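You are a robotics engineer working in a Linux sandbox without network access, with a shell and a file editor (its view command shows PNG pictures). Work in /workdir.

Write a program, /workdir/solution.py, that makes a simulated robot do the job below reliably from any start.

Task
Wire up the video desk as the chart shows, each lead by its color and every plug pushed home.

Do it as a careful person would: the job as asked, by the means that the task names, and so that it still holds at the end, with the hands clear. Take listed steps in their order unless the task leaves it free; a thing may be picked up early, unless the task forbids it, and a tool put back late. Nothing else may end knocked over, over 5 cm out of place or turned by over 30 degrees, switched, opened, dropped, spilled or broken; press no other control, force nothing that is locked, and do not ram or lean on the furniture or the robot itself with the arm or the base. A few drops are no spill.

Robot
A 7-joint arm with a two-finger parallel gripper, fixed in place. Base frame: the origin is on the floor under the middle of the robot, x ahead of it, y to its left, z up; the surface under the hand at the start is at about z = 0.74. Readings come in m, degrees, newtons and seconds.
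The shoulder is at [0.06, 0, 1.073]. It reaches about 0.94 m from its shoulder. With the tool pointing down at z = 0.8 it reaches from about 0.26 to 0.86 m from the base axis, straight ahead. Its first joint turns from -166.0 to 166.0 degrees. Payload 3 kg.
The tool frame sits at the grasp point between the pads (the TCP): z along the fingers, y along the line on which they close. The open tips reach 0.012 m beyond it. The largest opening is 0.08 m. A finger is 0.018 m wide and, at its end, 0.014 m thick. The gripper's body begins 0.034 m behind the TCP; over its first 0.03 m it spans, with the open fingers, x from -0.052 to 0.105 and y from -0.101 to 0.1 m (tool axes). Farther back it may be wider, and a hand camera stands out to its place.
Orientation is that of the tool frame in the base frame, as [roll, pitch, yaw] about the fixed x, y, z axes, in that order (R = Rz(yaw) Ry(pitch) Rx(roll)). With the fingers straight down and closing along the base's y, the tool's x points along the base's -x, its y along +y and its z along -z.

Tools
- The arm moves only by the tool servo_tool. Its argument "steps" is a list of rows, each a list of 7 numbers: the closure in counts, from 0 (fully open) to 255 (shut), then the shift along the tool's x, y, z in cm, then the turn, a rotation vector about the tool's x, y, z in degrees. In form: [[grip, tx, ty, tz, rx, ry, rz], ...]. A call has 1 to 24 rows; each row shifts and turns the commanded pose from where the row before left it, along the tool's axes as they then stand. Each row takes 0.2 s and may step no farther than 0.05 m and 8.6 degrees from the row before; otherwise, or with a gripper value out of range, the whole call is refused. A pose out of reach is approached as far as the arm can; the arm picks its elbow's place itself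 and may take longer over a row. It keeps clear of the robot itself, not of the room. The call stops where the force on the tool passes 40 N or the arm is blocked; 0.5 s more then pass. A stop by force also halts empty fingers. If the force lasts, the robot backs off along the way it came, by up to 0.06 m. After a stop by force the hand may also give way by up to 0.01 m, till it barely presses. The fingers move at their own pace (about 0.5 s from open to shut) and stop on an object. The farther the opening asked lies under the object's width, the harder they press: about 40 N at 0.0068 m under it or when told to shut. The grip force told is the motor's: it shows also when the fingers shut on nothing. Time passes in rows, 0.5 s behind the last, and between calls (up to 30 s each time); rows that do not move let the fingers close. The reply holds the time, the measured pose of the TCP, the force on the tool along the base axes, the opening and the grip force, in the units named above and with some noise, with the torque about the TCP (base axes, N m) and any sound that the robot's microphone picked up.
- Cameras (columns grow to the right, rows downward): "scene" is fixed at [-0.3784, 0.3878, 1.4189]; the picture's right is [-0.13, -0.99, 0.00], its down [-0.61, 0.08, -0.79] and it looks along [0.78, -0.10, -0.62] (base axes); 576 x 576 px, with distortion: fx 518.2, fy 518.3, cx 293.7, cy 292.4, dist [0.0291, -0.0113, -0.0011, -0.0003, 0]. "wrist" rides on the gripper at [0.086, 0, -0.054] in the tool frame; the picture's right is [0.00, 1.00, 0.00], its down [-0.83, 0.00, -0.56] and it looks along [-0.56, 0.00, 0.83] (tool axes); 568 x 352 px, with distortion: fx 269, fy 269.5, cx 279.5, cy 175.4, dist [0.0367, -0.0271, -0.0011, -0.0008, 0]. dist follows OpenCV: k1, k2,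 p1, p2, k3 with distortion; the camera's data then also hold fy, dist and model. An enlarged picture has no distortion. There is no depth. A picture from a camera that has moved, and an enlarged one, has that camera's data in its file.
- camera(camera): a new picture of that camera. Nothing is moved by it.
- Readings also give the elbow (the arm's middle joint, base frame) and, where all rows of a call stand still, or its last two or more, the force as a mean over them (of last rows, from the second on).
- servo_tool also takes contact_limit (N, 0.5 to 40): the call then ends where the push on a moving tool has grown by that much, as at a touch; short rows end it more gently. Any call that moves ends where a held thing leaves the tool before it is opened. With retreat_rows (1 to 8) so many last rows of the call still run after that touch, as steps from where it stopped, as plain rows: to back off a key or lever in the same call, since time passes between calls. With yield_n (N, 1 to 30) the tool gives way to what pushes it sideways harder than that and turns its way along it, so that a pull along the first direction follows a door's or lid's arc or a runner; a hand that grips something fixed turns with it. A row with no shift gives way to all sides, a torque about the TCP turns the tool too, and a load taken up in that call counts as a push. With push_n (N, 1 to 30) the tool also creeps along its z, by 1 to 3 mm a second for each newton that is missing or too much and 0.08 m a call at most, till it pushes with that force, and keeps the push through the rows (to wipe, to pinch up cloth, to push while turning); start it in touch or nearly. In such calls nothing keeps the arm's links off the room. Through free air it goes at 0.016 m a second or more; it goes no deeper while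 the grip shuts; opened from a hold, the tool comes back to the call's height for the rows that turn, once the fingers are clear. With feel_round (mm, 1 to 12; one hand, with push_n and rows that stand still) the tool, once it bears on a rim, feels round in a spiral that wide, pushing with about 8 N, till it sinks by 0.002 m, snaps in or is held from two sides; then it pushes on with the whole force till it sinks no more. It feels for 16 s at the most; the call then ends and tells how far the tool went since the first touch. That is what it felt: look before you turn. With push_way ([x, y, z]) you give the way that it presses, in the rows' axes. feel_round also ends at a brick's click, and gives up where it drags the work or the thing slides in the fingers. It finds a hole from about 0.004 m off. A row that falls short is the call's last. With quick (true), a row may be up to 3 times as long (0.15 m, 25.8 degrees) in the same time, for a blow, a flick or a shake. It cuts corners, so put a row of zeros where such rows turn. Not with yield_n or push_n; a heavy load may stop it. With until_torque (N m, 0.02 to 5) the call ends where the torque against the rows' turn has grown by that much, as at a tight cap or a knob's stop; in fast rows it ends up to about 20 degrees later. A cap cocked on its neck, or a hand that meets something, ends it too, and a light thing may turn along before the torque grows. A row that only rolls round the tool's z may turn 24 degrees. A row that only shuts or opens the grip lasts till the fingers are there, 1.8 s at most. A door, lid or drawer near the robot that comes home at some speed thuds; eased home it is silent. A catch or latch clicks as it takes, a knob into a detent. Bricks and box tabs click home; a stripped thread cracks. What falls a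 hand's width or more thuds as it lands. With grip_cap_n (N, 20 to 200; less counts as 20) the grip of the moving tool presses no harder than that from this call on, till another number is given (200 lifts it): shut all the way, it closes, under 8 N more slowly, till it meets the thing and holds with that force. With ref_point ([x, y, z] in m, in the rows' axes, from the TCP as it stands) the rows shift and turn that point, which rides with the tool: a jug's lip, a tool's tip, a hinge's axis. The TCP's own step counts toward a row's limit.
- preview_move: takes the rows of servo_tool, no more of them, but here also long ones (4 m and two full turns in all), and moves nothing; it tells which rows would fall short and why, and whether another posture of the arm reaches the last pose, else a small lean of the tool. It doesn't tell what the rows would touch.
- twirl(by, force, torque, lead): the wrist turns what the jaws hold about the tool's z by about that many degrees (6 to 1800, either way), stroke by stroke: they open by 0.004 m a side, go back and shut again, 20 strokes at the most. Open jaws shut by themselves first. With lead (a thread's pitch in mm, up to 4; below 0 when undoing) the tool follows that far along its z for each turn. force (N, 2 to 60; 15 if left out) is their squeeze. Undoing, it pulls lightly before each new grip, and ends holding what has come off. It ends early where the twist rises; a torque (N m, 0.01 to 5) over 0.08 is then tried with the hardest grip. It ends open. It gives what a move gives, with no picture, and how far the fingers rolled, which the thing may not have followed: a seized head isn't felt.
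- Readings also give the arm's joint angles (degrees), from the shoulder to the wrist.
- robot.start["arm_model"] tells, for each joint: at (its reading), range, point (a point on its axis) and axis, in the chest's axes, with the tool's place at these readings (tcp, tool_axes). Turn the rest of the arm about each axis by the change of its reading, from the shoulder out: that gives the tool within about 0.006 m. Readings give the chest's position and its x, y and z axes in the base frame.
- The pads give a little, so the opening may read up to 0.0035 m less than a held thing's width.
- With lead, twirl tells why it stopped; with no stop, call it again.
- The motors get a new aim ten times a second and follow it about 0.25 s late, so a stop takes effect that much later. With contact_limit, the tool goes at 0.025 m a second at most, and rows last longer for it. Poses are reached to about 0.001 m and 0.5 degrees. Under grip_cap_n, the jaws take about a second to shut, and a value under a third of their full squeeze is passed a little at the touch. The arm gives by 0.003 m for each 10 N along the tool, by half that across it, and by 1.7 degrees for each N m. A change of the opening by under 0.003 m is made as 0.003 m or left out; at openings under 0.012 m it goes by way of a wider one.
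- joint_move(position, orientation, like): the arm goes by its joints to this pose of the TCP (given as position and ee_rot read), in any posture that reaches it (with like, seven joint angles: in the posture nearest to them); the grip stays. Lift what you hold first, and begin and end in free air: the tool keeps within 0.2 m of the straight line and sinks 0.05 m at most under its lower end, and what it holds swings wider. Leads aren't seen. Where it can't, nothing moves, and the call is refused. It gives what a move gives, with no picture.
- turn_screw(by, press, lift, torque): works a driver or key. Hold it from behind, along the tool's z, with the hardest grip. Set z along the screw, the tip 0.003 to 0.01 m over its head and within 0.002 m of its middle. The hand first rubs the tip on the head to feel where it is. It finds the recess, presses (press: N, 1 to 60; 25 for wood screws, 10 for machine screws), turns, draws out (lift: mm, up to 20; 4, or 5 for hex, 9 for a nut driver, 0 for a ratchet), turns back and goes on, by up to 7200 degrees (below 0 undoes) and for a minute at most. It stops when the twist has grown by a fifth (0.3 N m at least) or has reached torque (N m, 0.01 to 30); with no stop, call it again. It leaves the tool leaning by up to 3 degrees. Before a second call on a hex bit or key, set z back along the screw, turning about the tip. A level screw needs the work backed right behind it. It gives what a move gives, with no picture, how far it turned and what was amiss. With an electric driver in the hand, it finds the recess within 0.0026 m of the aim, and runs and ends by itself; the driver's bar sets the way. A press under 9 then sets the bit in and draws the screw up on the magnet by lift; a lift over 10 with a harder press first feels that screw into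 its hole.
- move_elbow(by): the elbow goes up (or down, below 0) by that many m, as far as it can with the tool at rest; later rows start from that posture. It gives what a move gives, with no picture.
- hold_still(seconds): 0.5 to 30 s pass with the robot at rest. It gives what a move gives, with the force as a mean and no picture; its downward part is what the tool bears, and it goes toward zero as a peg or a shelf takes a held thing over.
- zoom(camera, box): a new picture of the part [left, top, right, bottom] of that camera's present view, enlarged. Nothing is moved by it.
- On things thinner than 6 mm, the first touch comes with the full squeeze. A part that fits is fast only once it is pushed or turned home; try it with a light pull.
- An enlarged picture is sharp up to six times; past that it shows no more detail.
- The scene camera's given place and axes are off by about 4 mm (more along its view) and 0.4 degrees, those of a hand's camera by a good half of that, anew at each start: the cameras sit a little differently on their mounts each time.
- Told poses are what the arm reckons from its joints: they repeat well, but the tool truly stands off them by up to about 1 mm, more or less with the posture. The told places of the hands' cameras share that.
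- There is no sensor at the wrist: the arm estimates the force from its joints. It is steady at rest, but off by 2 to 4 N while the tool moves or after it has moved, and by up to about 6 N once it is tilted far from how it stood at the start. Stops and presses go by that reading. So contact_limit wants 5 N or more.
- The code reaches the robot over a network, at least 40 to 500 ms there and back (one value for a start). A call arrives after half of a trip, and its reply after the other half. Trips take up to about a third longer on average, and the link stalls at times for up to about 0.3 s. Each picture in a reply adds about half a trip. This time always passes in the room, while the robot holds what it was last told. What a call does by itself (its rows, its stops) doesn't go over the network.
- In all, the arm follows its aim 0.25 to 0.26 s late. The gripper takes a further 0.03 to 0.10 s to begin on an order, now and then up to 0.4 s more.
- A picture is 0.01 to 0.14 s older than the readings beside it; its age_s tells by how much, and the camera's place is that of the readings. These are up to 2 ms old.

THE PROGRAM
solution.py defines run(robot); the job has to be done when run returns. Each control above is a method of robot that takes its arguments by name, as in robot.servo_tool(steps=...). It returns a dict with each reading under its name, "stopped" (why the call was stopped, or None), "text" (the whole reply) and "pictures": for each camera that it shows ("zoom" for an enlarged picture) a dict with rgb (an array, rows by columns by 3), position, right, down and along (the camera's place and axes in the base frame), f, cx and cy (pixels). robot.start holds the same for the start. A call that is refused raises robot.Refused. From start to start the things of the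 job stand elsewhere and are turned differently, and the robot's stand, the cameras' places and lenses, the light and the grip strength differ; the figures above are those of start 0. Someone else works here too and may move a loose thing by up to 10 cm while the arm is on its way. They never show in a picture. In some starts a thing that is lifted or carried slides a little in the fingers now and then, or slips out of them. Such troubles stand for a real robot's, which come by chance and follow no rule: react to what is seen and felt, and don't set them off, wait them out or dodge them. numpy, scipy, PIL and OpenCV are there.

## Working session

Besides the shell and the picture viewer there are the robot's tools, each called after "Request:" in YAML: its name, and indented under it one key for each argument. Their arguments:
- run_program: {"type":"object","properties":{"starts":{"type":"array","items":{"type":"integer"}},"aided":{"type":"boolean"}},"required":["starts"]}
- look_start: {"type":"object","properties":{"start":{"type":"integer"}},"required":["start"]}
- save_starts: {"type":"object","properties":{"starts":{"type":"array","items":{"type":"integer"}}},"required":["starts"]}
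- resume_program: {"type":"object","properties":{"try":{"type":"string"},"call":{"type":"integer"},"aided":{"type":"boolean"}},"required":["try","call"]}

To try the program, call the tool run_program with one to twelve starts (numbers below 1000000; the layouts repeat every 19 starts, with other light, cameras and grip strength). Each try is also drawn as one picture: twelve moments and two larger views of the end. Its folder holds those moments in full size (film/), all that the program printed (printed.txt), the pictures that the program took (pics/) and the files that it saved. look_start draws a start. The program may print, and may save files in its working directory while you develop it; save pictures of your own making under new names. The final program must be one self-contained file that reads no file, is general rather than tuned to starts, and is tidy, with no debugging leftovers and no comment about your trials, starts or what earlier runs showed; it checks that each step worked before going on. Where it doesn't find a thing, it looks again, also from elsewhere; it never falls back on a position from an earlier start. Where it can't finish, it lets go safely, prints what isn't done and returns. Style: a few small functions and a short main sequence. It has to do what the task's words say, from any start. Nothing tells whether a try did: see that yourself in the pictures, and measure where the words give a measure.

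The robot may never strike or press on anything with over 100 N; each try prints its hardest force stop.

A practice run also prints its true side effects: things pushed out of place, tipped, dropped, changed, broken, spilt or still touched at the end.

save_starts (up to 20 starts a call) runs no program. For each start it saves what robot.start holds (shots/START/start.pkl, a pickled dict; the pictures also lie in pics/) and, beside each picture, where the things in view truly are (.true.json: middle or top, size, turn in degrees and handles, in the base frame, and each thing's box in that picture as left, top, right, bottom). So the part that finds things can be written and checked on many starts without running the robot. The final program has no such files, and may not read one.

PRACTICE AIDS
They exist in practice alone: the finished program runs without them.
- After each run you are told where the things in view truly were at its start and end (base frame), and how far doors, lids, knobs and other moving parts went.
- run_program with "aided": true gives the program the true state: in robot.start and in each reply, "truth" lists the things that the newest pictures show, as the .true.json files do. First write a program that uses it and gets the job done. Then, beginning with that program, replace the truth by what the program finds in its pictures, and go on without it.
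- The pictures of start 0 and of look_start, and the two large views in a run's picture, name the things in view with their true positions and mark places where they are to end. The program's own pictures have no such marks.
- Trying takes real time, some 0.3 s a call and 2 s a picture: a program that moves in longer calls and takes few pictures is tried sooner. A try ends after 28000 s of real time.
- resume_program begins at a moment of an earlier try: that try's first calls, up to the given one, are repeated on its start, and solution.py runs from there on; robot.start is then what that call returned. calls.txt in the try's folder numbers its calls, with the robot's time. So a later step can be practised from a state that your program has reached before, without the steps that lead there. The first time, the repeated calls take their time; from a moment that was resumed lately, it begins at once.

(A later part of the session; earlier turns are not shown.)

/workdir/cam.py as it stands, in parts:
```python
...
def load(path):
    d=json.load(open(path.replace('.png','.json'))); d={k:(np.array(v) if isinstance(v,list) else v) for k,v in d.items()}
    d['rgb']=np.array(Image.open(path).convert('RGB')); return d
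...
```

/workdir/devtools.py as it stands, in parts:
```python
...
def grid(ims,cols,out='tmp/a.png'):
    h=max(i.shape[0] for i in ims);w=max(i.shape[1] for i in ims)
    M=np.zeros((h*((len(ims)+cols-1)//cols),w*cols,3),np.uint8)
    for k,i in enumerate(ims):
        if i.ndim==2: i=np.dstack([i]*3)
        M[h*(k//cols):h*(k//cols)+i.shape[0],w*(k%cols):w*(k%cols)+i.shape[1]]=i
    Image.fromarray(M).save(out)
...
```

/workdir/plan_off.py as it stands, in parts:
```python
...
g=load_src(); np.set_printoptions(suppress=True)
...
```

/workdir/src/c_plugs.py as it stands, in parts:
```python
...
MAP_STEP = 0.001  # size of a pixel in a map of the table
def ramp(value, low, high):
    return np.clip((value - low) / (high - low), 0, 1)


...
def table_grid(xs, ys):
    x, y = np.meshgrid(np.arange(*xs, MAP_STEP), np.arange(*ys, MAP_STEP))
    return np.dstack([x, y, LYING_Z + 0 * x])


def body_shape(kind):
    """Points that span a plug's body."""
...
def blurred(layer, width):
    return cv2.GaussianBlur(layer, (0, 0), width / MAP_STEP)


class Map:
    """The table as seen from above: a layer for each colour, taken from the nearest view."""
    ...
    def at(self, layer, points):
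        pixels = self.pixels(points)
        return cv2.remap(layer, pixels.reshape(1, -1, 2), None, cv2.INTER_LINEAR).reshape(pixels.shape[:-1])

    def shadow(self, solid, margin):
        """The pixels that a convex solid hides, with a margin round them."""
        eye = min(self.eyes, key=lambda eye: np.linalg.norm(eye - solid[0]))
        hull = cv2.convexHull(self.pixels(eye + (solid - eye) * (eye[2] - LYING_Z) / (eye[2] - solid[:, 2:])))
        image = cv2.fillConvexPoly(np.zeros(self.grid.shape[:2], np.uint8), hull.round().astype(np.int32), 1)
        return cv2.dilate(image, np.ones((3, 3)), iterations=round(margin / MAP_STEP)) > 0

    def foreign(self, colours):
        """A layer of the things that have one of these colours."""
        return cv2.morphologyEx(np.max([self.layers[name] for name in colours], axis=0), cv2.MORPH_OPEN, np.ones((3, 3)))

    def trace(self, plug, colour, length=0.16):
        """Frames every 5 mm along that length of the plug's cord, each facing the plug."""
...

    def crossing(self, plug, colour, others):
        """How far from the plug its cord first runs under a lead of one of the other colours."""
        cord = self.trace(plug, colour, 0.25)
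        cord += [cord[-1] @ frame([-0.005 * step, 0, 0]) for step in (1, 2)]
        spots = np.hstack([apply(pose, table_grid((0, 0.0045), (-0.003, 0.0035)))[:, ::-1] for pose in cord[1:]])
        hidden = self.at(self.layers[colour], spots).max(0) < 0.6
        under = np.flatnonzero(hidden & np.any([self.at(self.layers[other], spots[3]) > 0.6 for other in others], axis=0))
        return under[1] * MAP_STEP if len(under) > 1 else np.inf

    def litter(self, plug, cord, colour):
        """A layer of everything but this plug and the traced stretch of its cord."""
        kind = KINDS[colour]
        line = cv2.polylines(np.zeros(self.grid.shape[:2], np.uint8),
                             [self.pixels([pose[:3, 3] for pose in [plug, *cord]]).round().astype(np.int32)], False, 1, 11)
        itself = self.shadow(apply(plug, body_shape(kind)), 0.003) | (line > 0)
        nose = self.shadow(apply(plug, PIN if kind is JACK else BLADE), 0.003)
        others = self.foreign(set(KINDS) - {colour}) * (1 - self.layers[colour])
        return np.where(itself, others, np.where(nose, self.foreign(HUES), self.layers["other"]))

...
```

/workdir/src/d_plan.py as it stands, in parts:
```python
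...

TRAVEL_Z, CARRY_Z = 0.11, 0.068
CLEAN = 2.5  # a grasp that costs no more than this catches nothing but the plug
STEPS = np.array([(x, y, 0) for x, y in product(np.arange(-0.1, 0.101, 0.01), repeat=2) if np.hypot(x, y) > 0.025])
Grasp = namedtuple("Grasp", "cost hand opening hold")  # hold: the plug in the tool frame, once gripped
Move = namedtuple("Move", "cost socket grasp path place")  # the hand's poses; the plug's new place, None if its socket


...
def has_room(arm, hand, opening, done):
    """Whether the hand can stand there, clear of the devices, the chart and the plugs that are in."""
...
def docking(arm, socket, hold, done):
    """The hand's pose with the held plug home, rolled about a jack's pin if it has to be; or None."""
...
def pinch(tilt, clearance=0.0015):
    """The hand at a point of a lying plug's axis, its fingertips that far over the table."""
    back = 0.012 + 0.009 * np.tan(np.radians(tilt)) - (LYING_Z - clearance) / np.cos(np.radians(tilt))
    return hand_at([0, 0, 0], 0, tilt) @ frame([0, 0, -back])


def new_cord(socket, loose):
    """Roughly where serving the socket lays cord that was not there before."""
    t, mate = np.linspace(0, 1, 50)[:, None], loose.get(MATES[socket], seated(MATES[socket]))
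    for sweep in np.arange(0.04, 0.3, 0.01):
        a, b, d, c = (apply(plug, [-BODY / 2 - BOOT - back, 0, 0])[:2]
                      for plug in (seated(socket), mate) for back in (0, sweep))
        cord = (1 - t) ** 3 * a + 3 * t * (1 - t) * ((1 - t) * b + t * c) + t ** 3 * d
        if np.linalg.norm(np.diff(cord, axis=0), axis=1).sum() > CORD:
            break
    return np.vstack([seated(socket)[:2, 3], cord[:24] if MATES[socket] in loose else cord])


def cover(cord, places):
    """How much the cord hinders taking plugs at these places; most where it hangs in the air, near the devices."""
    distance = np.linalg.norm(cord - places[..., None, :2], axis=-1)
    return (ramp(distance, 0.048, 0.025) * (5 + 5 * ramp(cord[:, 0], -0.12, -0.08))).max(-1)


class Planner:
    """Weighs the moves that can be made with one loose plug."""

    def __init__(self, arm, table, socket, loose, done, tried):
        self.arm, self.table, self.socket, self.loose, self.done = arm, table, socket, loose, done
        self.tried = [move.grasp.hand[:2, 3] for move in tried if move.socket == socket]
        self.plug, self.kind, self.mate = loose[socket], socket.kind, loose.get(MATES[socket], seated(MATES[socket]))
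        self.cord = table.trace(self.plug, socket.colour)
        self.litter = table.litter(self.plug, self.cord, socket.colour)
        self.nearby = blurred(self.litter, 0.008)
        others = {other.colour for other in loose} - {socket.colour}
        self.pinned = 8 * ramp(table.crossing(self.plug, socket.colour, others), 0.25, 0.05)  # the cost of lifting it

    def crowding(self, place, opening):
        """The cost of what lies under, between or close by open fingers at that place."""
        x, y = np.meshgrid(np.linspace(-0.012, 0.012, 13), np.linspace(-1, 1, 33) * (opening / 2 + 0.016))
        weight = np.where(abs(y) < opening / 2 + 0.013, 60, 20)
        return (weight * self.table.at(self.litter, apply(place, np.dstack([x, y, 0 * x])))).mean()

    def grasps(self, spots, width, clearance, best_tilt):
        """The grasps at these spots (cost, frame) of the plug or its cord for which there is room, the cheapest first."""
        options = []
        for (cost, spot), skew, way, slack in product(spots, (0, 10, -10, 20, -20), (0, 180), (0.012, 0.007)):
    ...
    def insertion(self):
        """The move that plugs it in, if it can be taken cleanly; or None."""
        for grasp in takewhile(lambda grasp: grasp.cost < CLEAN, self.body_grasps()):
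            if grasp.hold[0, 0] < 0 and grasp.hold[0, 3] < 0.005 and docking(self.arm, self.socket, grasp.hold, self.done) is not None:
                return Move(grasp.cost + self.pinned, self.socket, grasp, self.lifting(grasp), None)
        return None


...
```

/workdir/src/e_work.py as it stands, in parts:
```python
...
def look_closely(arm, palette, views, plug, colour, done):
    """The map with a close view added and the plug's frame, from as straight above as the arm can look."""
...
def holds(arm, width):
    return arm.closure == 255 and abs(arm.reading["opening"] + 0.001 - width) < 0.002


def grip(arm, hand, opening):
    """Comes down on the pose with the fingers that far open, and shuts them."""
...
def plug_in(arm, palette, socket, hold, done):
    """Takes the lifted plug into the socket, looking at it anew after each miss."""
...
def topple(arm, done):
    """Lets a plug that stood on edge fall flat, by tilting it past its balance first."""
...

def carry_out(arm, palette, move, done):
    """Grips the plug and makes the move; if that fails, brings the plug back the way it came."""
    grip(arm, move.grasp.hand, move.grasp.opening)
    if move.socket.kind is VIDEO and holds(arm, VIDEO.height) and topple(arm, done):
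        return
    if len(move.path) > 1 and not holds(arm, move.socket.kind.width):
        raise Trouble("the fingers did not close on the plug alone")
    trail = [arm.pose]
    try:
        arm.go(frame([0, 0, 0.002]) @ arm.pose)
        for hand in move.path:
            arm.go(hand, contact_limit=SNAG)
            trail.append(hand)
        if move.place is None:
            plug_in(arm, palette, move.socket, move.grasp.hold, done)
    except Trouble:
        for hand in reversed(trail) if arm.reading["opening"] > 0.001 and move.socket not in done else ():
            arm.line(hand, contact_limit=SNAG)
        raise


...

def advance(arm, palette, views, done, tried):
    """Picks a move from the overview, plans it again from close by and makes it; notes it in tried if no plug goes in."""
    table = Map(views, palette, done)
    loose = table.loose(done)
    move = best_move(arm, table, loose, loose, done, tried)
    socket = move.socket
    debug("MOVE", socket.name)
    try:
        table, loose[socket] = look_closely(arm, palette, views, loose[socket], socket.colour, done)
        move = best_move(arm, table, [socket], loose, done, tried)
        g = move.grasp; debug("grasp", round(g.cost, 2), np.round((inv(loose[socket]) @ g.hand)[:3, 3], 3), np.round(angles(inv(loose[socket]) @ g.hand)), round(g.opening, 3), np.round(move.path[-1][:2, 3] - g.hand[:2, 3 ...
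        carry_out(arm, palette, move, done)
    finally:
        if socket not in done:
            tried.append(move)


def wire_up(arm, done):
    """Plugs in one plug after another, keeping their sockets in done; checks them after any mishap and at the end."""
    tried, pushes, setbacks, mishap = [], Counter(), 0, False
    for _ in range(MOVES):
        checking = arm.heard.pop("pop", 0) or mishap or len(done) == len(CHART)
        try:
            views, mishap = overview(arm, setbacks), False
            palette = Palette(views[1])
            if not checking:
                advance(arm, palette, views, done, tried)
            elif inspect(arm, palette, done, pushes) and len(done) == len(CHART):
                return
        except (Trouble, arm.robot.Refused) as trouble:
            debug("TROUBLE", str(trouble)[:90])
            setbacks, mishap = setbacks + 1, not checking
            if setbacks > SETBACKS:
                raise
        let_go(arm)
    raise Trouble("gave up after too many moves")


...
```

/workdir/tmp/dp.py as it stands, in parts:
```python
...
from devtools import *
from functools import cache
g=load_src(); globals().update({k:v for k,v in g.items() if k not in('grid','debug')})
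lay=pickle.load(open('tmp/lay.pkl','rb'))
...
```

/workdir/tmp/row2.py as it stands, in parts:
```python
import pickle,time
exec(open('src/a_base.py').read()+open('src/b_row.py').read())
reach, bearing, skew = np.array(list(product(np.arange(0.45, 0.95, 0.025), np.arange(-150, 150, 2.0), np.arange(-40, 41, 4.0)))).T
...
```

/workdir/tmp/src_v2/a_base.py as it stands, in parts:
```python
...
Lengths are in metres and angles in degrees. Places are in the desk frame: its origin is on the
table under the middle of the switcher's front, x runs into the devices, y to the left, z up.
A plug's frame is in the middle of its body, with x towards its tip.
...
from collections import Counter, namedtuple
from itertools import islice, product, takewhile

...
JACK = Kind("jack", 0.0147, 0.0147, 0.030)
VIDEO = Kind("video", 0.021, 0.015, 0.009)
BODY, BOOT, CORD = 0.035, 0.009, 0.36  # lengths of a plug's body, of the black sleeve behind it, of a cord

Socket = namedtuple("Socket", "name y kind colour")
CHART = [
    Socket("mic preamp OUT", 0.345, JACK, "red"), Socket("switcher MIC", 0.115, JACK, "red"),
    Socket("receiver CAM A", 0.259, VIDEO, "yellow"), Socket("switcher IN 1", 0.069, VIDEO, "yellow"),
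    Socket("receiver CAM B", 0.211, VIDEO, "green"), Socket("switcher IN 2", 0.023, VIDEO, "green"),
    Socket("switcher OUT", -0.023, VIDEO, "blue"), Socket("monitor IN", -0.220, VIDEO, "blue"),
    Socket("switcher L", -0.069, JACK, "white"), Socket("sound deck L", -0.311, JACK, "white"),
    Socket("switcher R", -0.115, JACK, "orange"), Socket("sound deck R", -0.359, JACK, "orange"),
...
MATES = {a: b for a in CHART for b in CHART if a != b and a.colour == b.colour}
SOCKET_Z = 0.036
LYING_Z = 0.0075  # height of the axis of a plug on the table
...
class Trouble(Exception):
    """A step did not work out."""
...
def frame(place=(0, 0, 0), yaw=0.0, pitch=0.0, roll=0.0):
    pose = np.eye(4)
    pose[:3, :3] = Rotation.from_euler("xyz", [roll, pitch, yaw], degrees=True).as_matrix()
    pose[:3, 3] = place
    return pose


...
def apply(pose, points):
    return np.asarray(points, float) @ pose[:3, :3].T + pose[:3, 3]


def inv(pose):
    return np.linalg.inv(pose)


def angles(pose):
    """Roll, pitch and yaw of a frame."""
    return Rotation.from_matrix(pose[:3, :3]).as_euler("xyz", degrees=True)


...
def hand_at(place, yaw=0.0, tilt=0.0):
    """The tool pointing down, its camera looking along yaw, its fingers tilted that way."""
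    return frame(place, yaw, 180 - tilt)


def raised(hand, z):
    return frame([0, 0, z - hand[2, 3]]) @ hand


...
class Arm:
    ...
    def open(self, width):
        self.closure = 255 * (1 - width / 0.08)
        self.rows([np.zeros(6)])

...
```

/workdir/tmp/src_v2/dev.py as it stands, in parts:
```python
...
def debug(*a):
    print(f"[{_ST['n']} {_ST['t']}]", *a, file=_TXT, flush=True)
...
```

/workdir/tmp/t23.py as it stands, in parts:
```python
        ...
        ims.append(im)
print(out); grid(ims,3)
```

View /workdir/tmp/a.png

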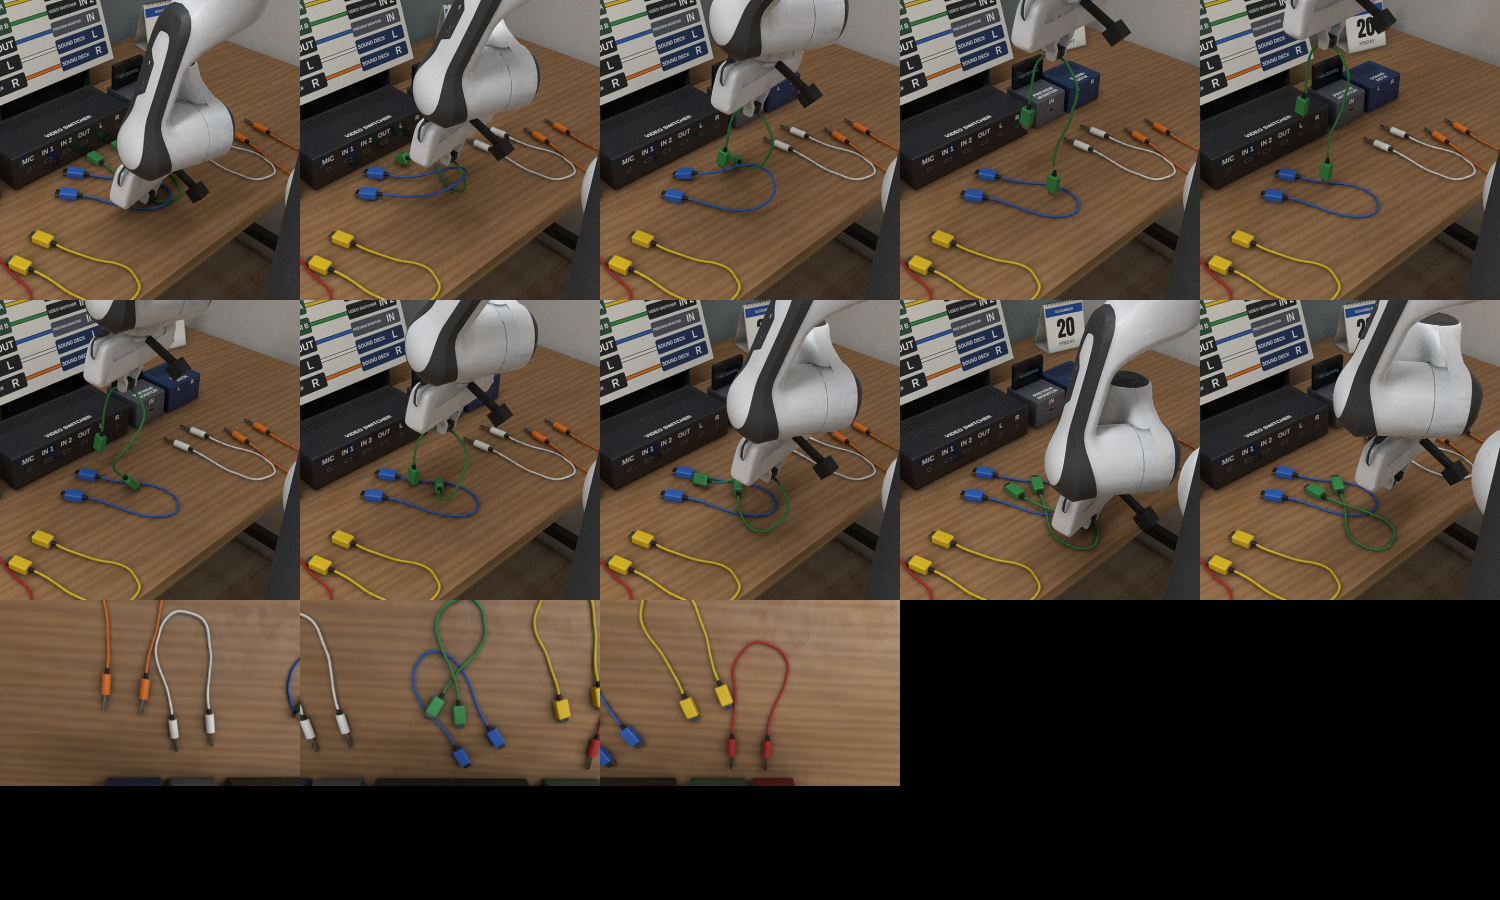

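```bash
cd /workdir; rm -rf tmp/src_v3; cp -r src tmp/src_v3; python3 - <<'E'
p='src/a_base.py'; s=open(p).read()
s=s.replace("from itertools import islice","from functools import cache\nfrom itertools import islice")
s=s.replace('''SOCKET_Z = 0.036''','''LEADS = {socket.colour: frozenset([socket, MATES[socket]]) for socket in CHART}
SOCKET_Z = 0.036''')
s=s.replace('''BODY, BOOT, CORD = 0.035, 0.009, 0.36  # lengths of a plug's body, of the black sleeve behind it, of a cord
''','''BODY, BOOT, CORD = 0.035, 0.009, 0.36  # lengths of a plug's body, of the black sleeve behind it, of a cord
CORD_WIDTH = 0.004
''')
open(p,'w').write(s)

p='src/c_plugs.py'; s=open(p).read()
old=s[s.index("    def crossing(self, plug, colour, others):"):s.index("    def litter(self, plug, cord, colour):")]
new='''    def crossings(self, plug, colour):
        """For each lead that lies over the plug's cord, how far from the plug it first does."""
        cord = self.trace(plug, colour, 0.25)
        cord += [cord[-1] @ frame([-0.005 * step, 0, 0]) for step in (1, 2)]
        spots = np.hstack([apply(pose, table_grid((0, 0.0045), (-0.003, 0.0035)))[:, ::-1] for pose in cord[1:]])
        hidden = self.at(self.layers[colour], spots).max(0) < 0.6
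        under = {other: np.flatnonzero(hidden & (self.at(self.layers[other], spots[3]) > 0.6)) for other in LEADS}
        return {other: steps[1] * MAP_STEP for other, steps in under.items() if len(steps) > 1}

    def stretches(self, colour):
        """Frames along the lead's cord, wherever that shows."""
        own, line = blurred(self.layers[colour], 0.0015), [(x, 0, 0) for x in np.linspace(-0.012, 0.012, 9)]
        for spot in self.grid[(own > 0.7) & (blurred(own, 0.006) < 0.4)][::12]:
            ways = [frame(spot, yaw) for yaw in range(-90, 90, 6)]
            seen = [self.at(own, apply(way, line)).mean() for way in ways]
            if max(seen) > 0.6:
                yield ways[np.argmax(seen)]

'''
s=s.replace(old,new); open(p,'w').write(s)

p='src/d_plan.py'; s=open(p).read()
head=s[:s.index("def new_cord(")]
head=head.replace('''TRAVEL_Z, CARRY_Z = 0.11, 0.068
CLEAN = 2.5  # a grasp that costs no more than this catches nothing but the plug
''','''TRAVEL_Z, CARRY_Z, HOIST_Z = 0.11, 0.068, 0.37
# Costs: the most for a grasp that catches nothing but the plug; for a plug that cannot be taken or
# a lead that is hooked through another; for shifting a plug; for laying a whole lead anew.
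CLEAN, STUCK, SHIFT, RELAY = 2.5, 8, 2.5, 7
''')
head=head.replace('''Grasp = namedtuple("Grasp", "cost hand opening hold")  # hold: the plug in the tool frame, once gripped
Move = namedtuple("Move", "cost socket grasp path place")  # the hand's poses; the plug's new place, None if its socket
''','''Grasp = namedtuple("Grasp", "cost hand opening square")  # square: the hand's pose if it were not skewed
Move = namedtuple("Move", "cost aim socket grasp path hold")  # path: the hand's poses; hold: the plug in the tool frame
''')
body='''def new_cord(socket, loose):
    """Roughly where serving the socket lays cord that was not there before."""
    t, mate = np.linspace(0, 1, 50)[:, None], loose.get(MATES[socket], seated(MATES[socket]))
    for sweep in np.arange(0.04, 0.3, 0.01):
        a, b, d, c = (apply(plug, [-BODY / 2 - BOOT - back, 0, 0])[:2]
                      for plug in (seated(socket), mate) for back in (0, sweep))
        cord = (1 - t) ** 3 * a + 3 * t * (1 - t) * ((1 - t) * b + t * c) + t ** 3 * d
        if np.linalg.norm(np.diff(cord, axis=0), axis=1).sum() > CORD:
            break
    return np.vstack([seated(socket)[:2, 3], cord[:24] if MATES[socket] in loose else cord])


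def cover(cord, places):
    """How much the cord hinders taking plugs at these places; most where it hangs in the air, near the devices."""
    distance = np.linalg.norm(cord - places[..., None, :2], axis=-1)
    near = 0.9 * ramp(distance, 0.048, 0.025) + 0.1 * ramp(distance, 0.08, 0.04)
    return (near * (5 + 5 * ramp(cord[:, 0], -0.12, -0.08))).max(-1)


def pinning(distance):
    """The cost of lifting a plug whose cord runs under another at that distance from it."""
    return 6 * ramp(distance, 0.25, 0.05)


class Scene:
    """What lies on the table now, and where the cords will lie later."""

    def __init__(self, arm, table, loose, done, tried):
        self.arm, self.table, self.loose, self.done, self.tried = arm, table, loose, done, tried
        # by the lead's colour and those of its plugs that will still be loose
        self.cords = {(socket.colour, frozenset(plugs) & {MATES[socket]}): new_cord(socket, plugs)
                      for socket in loose for plugs in (loose, {})}

    def fits(self, hand, opening):
        return has_room(self.arm, hand, opening, self.done)

    def crowding(self, litter, place, opening):
        """The cost of what lies under, between or close by open fingers at that place."""
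        x, y = np.meshgrid(np.linspace(-0.012, 0.012, 13), np.linspace(-1, 1, 33) * (opening / 2 + 0.016))
        weight = np.where(abs(y) < opening / 2 + 0.013, 60, 20)
        return (weight * self.table.at(litter, apply(place, np.dstack([x, y, 0 * x])))).mean()

    def grasps(self, litter, spots, width=0.007, clearance=0.0005, best_tilt=6):
        """The grasps at these spots (cost, frame) for which there is room, the cheapest first."""
        options = []
        for (cost, spot), skew, way, slack in product(spots, (0, 10, -10, 20, -20), (0, 180), (0.012, 0.007)):
            opening = width + slack + 0.0005 * abs(skew)
            cost += self.crowding(litter, spot @ frame(yaw=skew), opening)
            cost += 0.033 * abs(skew) + 0.003 * way + 80 * (0.012 - slack)
            cost += sum(ramp(np.linalg.norm((spot - move.grasp.hand)[:2, 3]), 0.025, 0.005) for move in self.tried)
            options += [(cost + 0.04 * abs(tilt - best_tilt), spot, skew, way, tilt, opening) for tilt in (6, 10, 14, 18, 22)]
        for cost, spot, skew, way, tilt, opening in sorted(options, key=lambda option: option[0]):
            square, hand = (spot @ frame(yaw=way + turn) @ pinch(tilt, clearance) for turn in (0, skew))
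            if self.fits(hand, opening):
                yield Grasp(cost, hand, opening, square)

    def place_costs(self, litter, colour, places):
        """How bad these places are for a plug of that colour, now and once the other cords are in."""
        covers = [cover(cord, places) for (other, _), cord in self.cords.items() if other != colour]
        cost = np.max([0 * places[:, 0], *covers], axis=0) + 50 * self.table.at(blurred(litter, 0.016), places)
        return np.where((abs(places[:, 0] + 0.155) < 0.09) & (abs(places[:, 1]) < 0.44), cost, np.inf)

    def beds(self, litter, socket):
        """Frames between the plugs for laying the socket's lead in a U, with their costs, the cheapest first."""
        beds = np.array([frame([x, y, 0], yaw) for x, y, yaw in product(
            np.arange(-0.24, -0.07, 0.02), np.arange(-0.4, 0.41, 0.02), range(-90, 91, 30))])
        shape = np.array([(-back, side, 0, 1) for back in (0, 0.06, 0.12, 0.18) for side in (-0.03, 0.03)])
        points = (beds @ shape.T).transpose(0, 2, 1)[..., :3]
        costs = sum(self.place_costs(litter, socket.colour, points[:, end]) for end in (0, 1)) / 2
        costs += 15 * self.table.at(blurred(litter, 0.016), points).mean(1) + 1 - beds[:, 0, 0]
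        costs += 8 * abs(beds[:, 1, 3] - (socket.y + MATES[socket].y) / 2)
        costs[points[..., 0].min(1) < -0.33] = np.inf
        return [(costs[i], beds[i]) for i in np.argsort(costs)[:60] if costs[i] < np.inf]

    def relayings(self, socket):
        """Ways to hoist a lead with no plug in out by its middle, and to lay it down on top of all else."""
        litter = self.table.foreign(set(LEADS) - {socket.colour})
        ends = [plug for other, plug in self.loose.items() if other.colour == socket.colour]
        spots = [(min((np.linalg.norm((spot - end)[:2, 3]) for end in ends), default=-spot[0, 3]), spot)
                 for spot in self.table.stretches(socket.colour) if spot[0, 3] > -0.32]
        farthest = max((far for far, _ in spots), default=0)
        for grasp in islice(self.grasps(litter, [(40 * (farthest - far), spot) for far, spot in spots]), 1):
            for (cost, bed), way in product(self.beds(litter, socket), (90, -90)):
                path = [raised(grasp.hand, HOIST_Z)] + [bed @ hand_at([x, 0, z], way) for x, z in (
                    (0.03, HOIST_Z), (0.03, 0.25), (-0.04, 0.17), (-0.12, 0.09), (-0.18, 0.025))]
                if path[-1][:3, 0] @ grasp.hand[:3, 0] > -0.5 and all(self.fits(hand, 0.02) for hand in path):
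                    yield Move(grasp.cost + cost, "relay", socket, grasp, path, None)
                    return


class Planner:
    """Weighs the moves that can be made with one loose plug."""

    def __init__(self, scene, socket):
        self.scene, self.table, self.socket, self.kind = scene, scene.table, socket, socket.kind
        self.plug, self.mate = scene.loose[socket], scene.loose.get(MATES[socket], seated(MATES[socket]))
        self.cord = self.table.trace(self.plug, socket.colour)
        self.litter = self.table.litter(self.plug, self.cord, socket.colour)
        self.under = self.table.crossings(self.plug, socket.colour)
        self.insertion = self.find_insertion()
        self.covered, self.pinned = self.foresee()

    def move(self, cost, aim, grasp, path):
        return Move(grasp.cost + cost, aim, self.socket, grasp, path, self.hold(grasp))

    def hold(self, grasp):
        return inv(grasp.square) @ self.plug

    def body_grasps(self):
        """Grasps of the body. The lead's own cord does not show against it, so that is looked for round it."""
        body = apply(self.plug, body_shape(self.kind))
        ring = self.table.shadow(body, 0.008) & ~self.table.shadow(body, 0.004)
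        tangle = 50 * (self.litter * self.table.layers[self.socket.colour])[ring].mean()
        spots = [(tangle + 40 * abs(along + 0.002), self.plug @ frame([along, 0, 0]))
                 for along in (0.008, 0.003, -0.002, -0.006, -0.010, -0.013)]
        return self.scene.grasps(self.litter, spots, self.kind.width, 0.0015, 14)

    def lifting(self, grasp):
        """The hand's way up with the plug, which it first draws out from under whatever lies across its front."""
        plug, tip = grasp.hand @ self.hold(grasp), BODY / 2 + self.kind.nose
        xs = np.arange(0, tip + 0.006, 0.002)
        x, y = np.meshgrid(xs, np.arange(-0.02, 0.021, 0.002))
        crossed = xs[self.table.at(self.litter, apply(plug, np.dstack([x, y, 0 * x]))).sum(0) > 1.5]
        back = tip + 0.008 - min(crossed, default=tip - 0.007)
        hands = (plug @ frame([tip - back, 0, 0.002], pitch=pitch) @ frame([-tip, 0, 0]) @ inv(self.hold(grasp))
                 for pitch in (300 * back, 0))
        drawn = next((hand for hand in hands if self.scene.fits(hand, self.kind.width)), grasp.hand)
        return [drawn, raised(drawn, CARRY_Z)]

    def find_insertion(self):
        """The move that plugs it in, if it can be taken cleanly; or None."""
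        for grasp in takewhile(lambda grasp: grasp.cost < CLEAN, self.body_grasps()):
            hold = self.hold(grasp)
            if hold[0, 0] < 0 and hold[0, 3] < 0.005 and docking(self.scene.arm, self.socket, hold, self.scene.done) is not None:
                return self.move(0, "insert", grasp, self.lifting(grasp))
        return None

    def foresee(self):
        """The costs of each lead's covering the plug and of its pinning the cord, at each stage of its going in."""
        place, own, loose = self.plug[:3, 3], self.socket.colour, frozenset(self.scene.loose)
        blame = {colour: self.table.at(blurred(self.table.layers[colour], 0.015), place) for colour in LEADS} | {own: 0.005}
        cost = self.insertion.grasp.cost if self.insertion else STUCK
        covered = {(colour, lead & loose): cost * blame[colour] / sum(blame.values()) for colour, lead in LEADS.items()}
        pinned = {(colour, lead & loose): pinning(self.under.get(colour, np.inf)) for colour, lead in LEADS.items()}
        if MATES[self.socket] in loose:  # carrying it past its mate would twist the lead
            pinned[own, LEADS[own]] = 3 * ramp(self.apart([0, self.socket.y, 0]), 0.02, -0.02)
        track = np.array([spot[:2, 3] for spot in self.cord])
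        for (colour, left), cord in self.scene.cords.items():
            now = colour, LEADS[colour] & loose
            crossed = np.linalg.norm(track - cord[:, None], axis=-1).min(0) < 0.01
            covered[colour, left] = max(cover(cord, place), covered[now] * (1 if colour == own else 0.6 * len(left)))
            pinned[colour, left] = (colour != own) * max(pinning(0.005 * np.flatnonzero(crossed)).max(initial=0), pinned[now] * len(left))
        covered[own, frozenset([self.socket])] = covered.get((own, frozenset([self.socket])), 0)
        return covered, pinned

    def apart(self, places):
        """How far these places lie from the mate, on the side on which the plug belongs."""
        return (places - self.mate[:3, 3])[..., 1] * np.sign(self.socket.y - MATES[self.socket].y)

    def place_costs(self, places):
        cost = self.scene.place_costs(self.litter, self.socket.colour, places)
        cost += 8 * np.linalg.norm(places - self.plug[:3, 3], axis=1) + 20 * np.maximum(0.04 - self.apart(places), 0)
        cost += 10 * np.maximum(abs(places[:, 1] - self.socket.y) - 0.08, 0)
        return cost + 30 * np.maximum(np.linalg.norm(places - self.mate[:3, 3], axis=1) - 0.2, 0)

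    def cheapest(self, costs, aim, grasp, slack, hand_for):
        """The move to the cheapest place, by its index, for which the hand has room and the cord is long enough."""
        for i in takewhile(lambda i: costs[i] < np.inf, np.argsort(costs)[:60]):
            hand = hand_for(i)
            taut = np.linalg.norm(hand[:3, 3] - apply(self.mate, [-BODY / 2 - BOOT, 0, 0])) > slack
            if not taut and hand[0, 3] > -0.3 and self.scene.fits(hand, grasp.opening):
                return [self.move(costs[i], aim, grasp, [hand])]
        return []

    def drags(self, grasp, costs, slack):
        """The move that drags the plug by the best of STEPS, given what these cost."""
        swept = grasp.hand[:3, 3] + STEPS[:, None] * np.linspace(0.3, 1, 12)[:, None]
        return self.cheapest(costs + 20 * self.table.at(blurred(self.litter, 0.008), swept).max(1), "drag", grasp, slack,
                             lambda i: frame(STEPS[i] + [0, 0, 0.002]) @ grasp.hand)

    def shifts(self):
        """Ways to bring the plug to a better place: dragged by body, pin or sleeve, carried, or drawn by its cord."""
        lengths, heading, places = np.linalg.norm(STEPS, axis=1), angles(self.plug)[2], self.plug[:3, 3] + STEPS
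        costs, ahead = self.place_costs(places), STEPS @ self.plug[:3, 0] / lengths
        ends = [(1.5, spot) for spot in self.cord[1:4]]
        ends += [(1.5, self.plug @ frame([BODY / 2 + 0.017, 0, 0]))] if self.kind is JACK else []
        for grasp in islice(self.scene.grasps(self.litter, ends, clearance=0.001), 1):
            yield from self.drags(grasp, costs + 1 + ahead, 0.25)
        for grasp in islice(self.body_grasps(), 1):
            yield from self.drags(grasp, costs + 0.5 * grasp.cost * (1 + ahead) + 0.015 * max(abs(heading) - 60, 0), 0.27)
            turned = heading - np.clip(heading - np.clip(heading, -30, 30), -90, 90)
            for move in self.cheapest(costs + 0.3 + pinning(min(self.under.values(), default=np.inf)), "carry", grasp, 0.27,
                                      lambda i: frame(places[i], turned) @ inv(self.hold(grasp))):
                if grasp.cost < CLEAN:
                    yield move._replace(path=[*self.lifting(grasp), raised(move.path[0], CARRY_Z), *move.path])
        track = np.array([(self.plug @ frame([-back, 0, 0]))[:3, 3] for back in np.arange(0, 0.025, 0.005)]
                         + [spot[:3, 3] for spot in self.cord])
        costs = self.place_costs(track) + 9 * (np.arange(len(track)) < 5)
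        for i, spot in list(enumerate(self.cord))[1:-1:3]:
            pull = spot[:3, 3] - self.plug[:3, 3]
            drawn = np.clip(STEPS @ pull / np.linalg.norm(pull) / 0.005, 0, len(track) - 1).astype(int)
            for grasp in islice(self.scene.grasps(self.litter, [(1 + 0.03 * i, spot)]), 1):
                yield from self.drags(grasp, costs[drawn] + 30 * (lengths - 0.005 * drawn), CORD - 0.03 - 0.005 * i)


def best_order(planners):
    """For each plug, what it costs to take it first rather than in the best order; and its costs in that order."""
    def costs(socket, left):
        stages = [(colour, lead & left) for colour, lead in LEADS.items()]
        return [sum(map(table.get, stages)) for table in (planners[socket].covered, planners[socket].pinned)]

    def starting_with(socket, left):
        return sum(costs(socket, left)) + least(left - {socket})

    @cache
    def least(left):
        return min((starting_with(socket, left) for socket in left), default=0)

    left, in_turn = frozenset(planners), {}
    regrets = {socket: starting_with(socket, left) - least(left) for socket in planners}
    while left:
        socket = min(left, key=lambda socket: starting_with(socket, left))
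        in_turn[socket], left = costs(socket, left), left - {socket}
    return regrets, in_turn


def best_move(scene):
    """The insertion that comes first in the best order, unless shifting a plug or laying a lead anew pays."""
    planners = {socket: Planner(scene, socket) for socket in scene.loose}
    regrets, in_turn = best_order(planners)
    debug("  order", [(s.name, round(float(a), 1), round(float(b), 1)) for s, (a, b) in in_turn.items()])
    options = [(regrets[socket] - 0.5 * (MATES[socket] in scene.done), planner.insertion)
               for socket, planner in planners.items() if planner.insertion]
    for socket, (covered, _) in in_turn.items():
        if covered > SHIFT or not options:
            options += [(SHIFT + 0.6 * move.cost - covered, move) for move in planners[socket].shifts()]
    under = {(socket.colour, other) for socket, planner in planners.items() for other in planner.under}
    for socket in CHART[::2]:
        gain = max(sum(in_turn.get(end, [0])) for end in LEADS[socket.colour])
        gain += STUCK * any((other, socket.colour) in under for colour, other in under if colour == socket.colour)
        if LEADS[socket.colour].isdisjoint(scene.done) and (gain > RELAY or min(options, default=[9])[0] > RELAY - gain):
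            options += [(RELAY + 0.3 * move.cost - gain, move) for move in scene.relayings(socket)]
    for cost, m in options: debug("  option", m.aim, m.socket.name, round(m.grasp.cost, 2), round(m.cost, 2), np.round(m.path[-1][:2, 3] - m.grasp.hand[:2, 3], 2), round(float(cost), 2))
    if not options:
        debug("MOVE none")
        raise Trouble("no plug can be taken")
    tries = Counter((move.aim, move.socket) for move in scene.tried)
    return min(options, key=lambda option: option[0] + 1.5 * tries[option[1].aim, option[1].socket])[1]


'''
open(p,'w').write(head+body)
E
cat plan_off.py
```

```text
"""usage: plan_off.py RUN round [round...]: replans offline, draws the best move"""
import sys,time
from devtools import *
g=load_src(); np.set_printoptions(suppress=True)
def done_at(r,n):
    CH={s.name:s for s in g['CHART']}; done=[]; cur=None
    ev=sorted([(k,0,l) for k,l in r.lines('MOVE')]+[(k,1,l) for k,l in r.sounds() if 'snap' in l]+[(k,2,l) for k,l in r.lines('] OUT')])
    for k,t,l in ev:
        if k>n: break
        if t==0: cur=CH.get(l.split('MOVE ')[1])
        elif t==1 and cur and cur not in done: done.append(cur)
        elif t==2 and True:
            for s in list(done):
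                if s.name+' ' in l: done.remove(s)
    return done
def replan(r,k,verbose=True,step=0.0013):
    n,name,ns=overviews(r)[k]; views=[view_of(g,r,i) for i in ns]; arm=arm_of(g,r,n); done=done_at(r,n)
    g['debug']=(lambda *a:print(*a)) if verbose else (lambda *a:None)
    t=time.time(); pal=g['Palette'](views[1]); table=g['Map'](views,pal,done); loose=table.loose(done); t1=time.time()
    im=topview(g,r,ns,step); px=lambda p:(int((0.47-p[1])/step),int((0.02-p[0])/step))
    for s,p in loose.items():
        cv2.arrowedLine(im,px(p[:3,3]),px(g['apply'](p,[0.03,0,0])),(0,0,0),1)
        for q in table.trace(p,s.colour): cv2.circle(im,px(q[:3,3]),1,(0,0,0),-1)
    try:
        m=g['best_move'](arm,table,loose,loose,done,[])
        cv2.circle(im,px(m.grasp.hand[:3,3]),6,(255,0,255),2)
        cv2.arrowedLine(im,px(m.grasp.hand[:3,3]),px(g['seated'](m.socket)[:3,3] if m.place is None else m.path[-1][:3,3]),(255,0,255) if len(m.path)>1 else (0,255,255),2)
        txt=f'{m.socket.name} {m.cost:.1f}'
    except g['Trouble']: txt='none'
    print(r.dir,k,len(loose),len(done),txt,round(t1-t,1),round(time.time()-t1,1))
    cv2.putText(im,f'{r.dir[5:]} {k} {txt}',(4,im.shape[0]-5),0,0.5,(255,255,0),1)
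    return im
if __name__=='__main__':
    ims=[]; verbose='-v' in sys.argv
    for a in sys.argv[1:]:
        if 'start' in a: r=Run(a)
        elif a!='-v': ims.append(replan(r,int(a),verbose))
    grid(ims,2)
```

```bash
cd /workdir; python3 - <<'E'
p='src/d_plan.py'; s=open(p).read()
s=s.replace("        covered[own, frozenset([self.socket])] = covered.get((own, frozenset([self.socket])), 0)\n","")
s=s.replace('''    for socket, (covered, _) in in_turn.items():
        if covered > SHIFT or not options:
            options += [(SHIFT + 0.6 * move.cost - covered, move) for move in planners[socket].shifts()]
''','''    options += [(SHIFT + 0.6 * move.cost - covered, move) for socket, (covered, _) in in_turn.items()
                if covered > SHIFT or not options for move in planners[socket].shifts()]
''')
s=s.replace("(gain > RELAY or min(options, default=[9])[0] > RELAY - gain):","all(RELAY - gain < cost for cost, _ in options):")
s=s.replace("gain += STUCK * any(","gain += 1.5 * STUCK * any(")
s=s.replace('''    for socket in CHART[::2]:
''','''    debug("  under", sorted(under))
    for socket in CHART[::2]:
''')
open(p,'w').write(s)

p='src/e_work.py'; s=open(p).read()
old=s[s.index("def carry_out("):s.index("    trail = [arm.pose]")]
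new='''def carry_out(arm, palette, move, done):
    """Grips the plug or its cord and makes the move; if that fails, brings it back the way it came."""
    grip(arm, move.grasp.hand, move.grasp.opening)
    if move.socket.kind is VIDEO and holds(arm, VIDEO.height) and topple(arm, done):
        return
    if move.aim != "drag" and not holds(arm, CORD_WIDTH if move.aim == "relay" else move.socket.kind.width):
        raise Trouble("the fingers did not close on the one thing")
'''
s=s.replace(old,new)
s=s.replace('''        if move.place is None:
            plug_in(arm, palette, move.socket, move.grasp.hold, done)''','''        if move.aim == "insert":
            plug_in(arm, palette, move.socket, move.hold, done)''')
old=s[s.index("def advance("):s.index("def wire_up(")]
new='''def refine(arm, palette, views, scene, move):
    """Plans the move again after a close look at its plug."""
    socket = move.socket
    table, plug = look_closely(arm, palette, views, scene.loose[socket], socket.colour, scene.done)
    planner = Planner(Scene(arm, table, scene.loose | {socket: plug}, scene.done, scene.tried), socket)
    if move.aim == "insert" and planner.insertion:
        return planner.insertion
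    return min(planner.shifts(), key=lambda shift: shift.cost, default=move)


def advance(arm, palette, views, done, tried):
    """Picks a move from the overview and makes it; notes it in tried if no plug goes in."""
    table = Map(views, palette, done)
    scene = Scene(arm, table, table.loose(done), done, tried)
    move = best_move(scene)
    debug("MOVE", move.socket.name)
    try:
        move = move if move.aim == "relay" else refine(arm, palette, views, scene, move)
        debug("grasp", move.aim, round(move.grasp.cost, 2), round(move.cost, 2), np.round(move.grasp.hand[:2, 3], 3), round(angles(move.grasp.hand)[2]), np.round(move.path[-1][:2, 3] - move.grasp.hand[:2, 3], 3), move.aim == "insert")
        carry_out(arm, palette, move, done)
    finally:
        if move.socket not in done:
            tried.append(move)


'''
s=s.replace(old,new); open(p,'w').write(s)

s=open('plan_off.py').read()
s=s.replace("m=g['best_move'](arm,table,loose,loose,done,[])","m=g['best_move'](g['Scene'](arm,table,loose,done,[]))")
s=s.replace("if m.place is None else","if m.aim=='insert' else").replace("txt=f'{m.socket.name} {m.cost:.1f}'","txt=f'{m.aim} {m.socket.name} {m.cost:.1f}'")
s=s.replace("step=0.0013","step=0.0019").replace("grid(ims,2)","grid(ims,3)")
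open('plan_off.py','w').write(s)
E
python3 plan_off.py -v $(python3 -c "
import json
L=json.load(open('tmp/layouts.json'))
print(' '.join(v[5:]+' 0' for k,v in sorted(L.items(),key=lambda kv:int(kv[0]))))") > tmp/o.txt; grep -v "option" tmp/o.txt | sed "s/switcher/sw/g; s/receiver //g; s/sound deck/sd/g; s/mic preamp/pre/g; s/, 0.0, 0.0)/)/g; s/[(']//g" | cut -c1-260
```

```text
  order [sd L), monitor IN), sw OUT), sw L, 5.0, 0.0), sw R), sd R), CAM A), CAM B), sw IN 2, 0.2, 0.0), sw IN 1, 5.3, 0.0), sw MIC, 0.1, 0.0), pre OUT)]
  under []
runs/014_start0 0 12 0 drag sw L 0.9 2.2 1.9
  order [sd L, 0.0, 2.4), sw IN 1), CAM A), sw MIC), pre OUT), CAM B, 1.0, 0.0), sw IN 2, 0.8, 0.0), sw OUT, 0.5, 0.0), sw L, 0.0, 1.6), monitor IN, 5.0, 0.0), sd R, 0.3, 0.0), sw R, 0.4, 0.0)]
  under [white, orange)]
runs/014_start1 0 12 0 drag monitor IN 1.7 1.9 2.0
  order [monitor IN), sw OUT, 0.6, 0.0), sw L, 5.0, 6.0), sw R, 0.6, 4.6), sd R), sd L, 11.0, 0.0), sw IN 2), sw IN 1, 5.0, 0.9), CAM A, 0.0, 3.2), CAM B, 0.0, 5.1), sw MIC), pre OUT)]
  under [green, yellow), orange, white), white, orange), yellow, orange), yellow, red)]
runs/015_start21 0 12 0 relay sw L 2.2 2.3 2.8
  order [sd L), CAM A), CAM B, 0.8, 0.0), sw IN 2, 0.6, 0.0), sw IN 1, 6.6, 6.0), sw MIC), sw OUT), sw L), monitor IN, 1.8, 5.8), pre OUT), sd R, 0.5, 0.0), sw R, 0.5, 0.0)]
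  under [orange, white)]
runs/014_start3 0 12 0 relay CAM A 4.0 2.0 2.5
  order [sd L), sw IN 1), sw MIC), CAM A, 0.1, 0.0), pre OUT), CAM B, 5.8, 0.0), sw IN 2, 0.2, 0.0), sw OUT), sw L), monitor IN, 5.2, 0.0), sw R, 0.5, 0.0), sd R, 4.4, 0.0)]
  under []
runs/016_start23 0 12 0 drag CAM B 1.4 2.2 2.8
  order [sd L, 0.2, 0.0), monitor IN, 0.3, 0.0), sw OUT, 1.1, 0.0), sw L, 5.3, 6.0), sw R, 0.2, 0.0), sd R), CAM A, 0.1, 1.8), CAM B, 0.4, 0.0), sw IN 1, 0.1, 2.0), sw IN 2, 6.0, 0.0), sw MIC, 0.1, 0.0), pre OUT)]
  under [yellow, green)]
runs/014_start5 0 12 0 relay sw L 3.9 2.3 2.9
  order [sw L), sw R), sd L, 0.1, 0.0), monitor IN, 4.1, 0.0), sd R), CAM A, 0.4, 0.0), sw OUT), CAM B, 4.9, 0.0), sw IN 1, 0.7, 0.0), sw MIC), sw IN 2, 0.4, 0.0), pre OUT)]
  under []
runs/015_start25 0 12 0 drag monitor IN 2.5 2.4 2.5
  order [sd L, 0.0, 2.5), sw OUT, 0.1, 0.0), monitor IN, 1.4, 0.0), sw L, 0.3, 4.5), sw R, 9.3, 0.0), sd R, 0.2, 0.0), CAM A, 0.3, 1.4), CAM B, 4.8, 0.0), sw IN 1, 0.5, 2.5), sw MIC), sw IN 2, 0.8, 0.0), pre OUT)]
  under [white, blue), yellow, green)]
runs/015_start26 0 12 0 drag sw R 2.2 2.3 2.4
  order [sw OUT, 0.0, 2.1), sd L), sw L, 5.1, 0.0), monitor IN, 0.7, 5.1), sw R, 0.5, 0.0), sd R), sw IN 1), sw IN 2), pre OUT), CAM B), sw MIC, 1.1, 0.0), CAM A, 2.0, 0.0)]
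  under [blue, white)]
runs/015_start27 0 12 0 insert sw OUT 0.0 2.2 1.9
  order [sd L), monitor IN), sw IN 2), CAM A), CAM B, 0.9, 0.0), sw OUT, 0.2, 0.0), sw L, 5.0, 0.0), sw R, 0.3, 0.0), sd R), sw IN 1, 2.2, 6.0), sw MIC), pre OUT)]
  under []
runs/016_start28 0 12 0 drag sw L 1.4 2.2 2.0
  order [sd L), sw L), monitor IN, 3.9, 0.0), sw OUT), sw R, 1.3, 0.0), sd R), sw IN 2, 1.0, 0.0), sw IN 1), CAM A), CAM B, 0.5, 4.8), sw MIC), pre OUT)]
  under []
runs/015_start29 0 12 0 drag monitor IN 1.6 2.4 2.1
  order [sd L), CAM A), CAM B), sw IN 1, 0.4, 6.0), sw MIC, 3.0, 0.0), monitor IN), sw IN 2, 0.6, 0.0), sw OUT, 0.1, 0.0), sw L, 0.7, 6.0), pre OUT), sw R, 0.1, 0.0), sd R)]
  under []
runs/015_start30 0 12 0 insert CAM A 0.0 2.2 2.1
  order [sd L, 0.3, 0.0), sw OUT, 0.3, 0.0), sw L), monitor IN, 5.3, 6.0), sw R), sd R), sw IN 2), sw IN 1), CAM A), CAM B, 0.5, 6.0), sw MIC), pre OUT)]
  under []
runs/016_start31 0 12 0 relay sw OUT 1.4 2.1 2.5
  order [sd L), CAM A), CAM B, 0.6, 0.0), sw IN 1, 7.0, 4.5), sw IN 2, 0.6, 0.0), sw OUT), sw L), monitor IN, 5.1, 0.0), sw MIC), pre OUT), sw R, 2.4, 0.0), sd R)]
  under [blue, white)]
runs/016_start32 0 12 0 relay CAM A 3.5 2.1 2.7
  order [sd L), CAM B, 0.5, 2.4), monitor IN, 1.0, 5.6), sw OUT, 3.2, 0.0), sw IN 1, 0.5, 0.0), sw MIC, 0.6, 0.0), sw IN 2, 0.6, 4.1), sw L, 7.2, 6.0), sw R, 0.2, 0.0), sd R), CAM A, 4.9, 0.0), pre OUT, 0.2, 0.0)]
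  under [blue, green), green, blue)]
runs/020_start52 0 12 0 relay sw OUT 4.1 2.2 3.3
  order [sd L), monitor IN, 0.3, 2.7), sw L, 5.1, 0.0), sw OUT, 0.6, 0.0), sw R, 3.0, 0.0), sd R), sw IN 1, 0.1, 0.0), sw IN 2, 0.2, 3.1), sw MIC), CAM B, 0.0, 1.1), CAM A, 3.6, 0.0), pre OUT)]
  under [blue, white), green, yellow)]
runs/016_start34 0 12 0 insert sd L 0.0 2.1 2.1
  order [sw OUT), monitor IN), sw L, 5.0, 0.0), sw R), sd L, 1.1, 0.0), sd R, 0.3, 0.0), sw IN 2), CAM A), CAM B), sw IN 1, 5.7, 0.0), sw MIC), pre OUT)]
  under [yellow, green)]
runs/016_start35 0 12 0 drag sw L 1.1 2.1 2.2
  order [sw IN 2), sw IN 1), CAM A), CAM B, 6.3, 0.0), sw MIC), sw OUT), sw L, 0.0, 2.2), sw R), sd L, 0.0, 4.9), monitor IN, 6.3, 0.0), pre OUT), sd R)]
  under [white, orange)]
runs/016_start36 0 12 0 drag CAM B 1.2 2.1 2.1
  order [sd L), monitor IN), sw OUT), sw IN 1), sw L, 0.0, 4.9), sw R, 0.3, 0.0), sd R), sw IN 2, 4.6, 0.0), CAM B, 0.2, 0.0), CAM A, 5.4, 0.0), sw MIC), pre OUT)]
  under [yellow, green)]
runs/016_start37 0 12 0 insert CAM B 0.2 2.1 2.0
```

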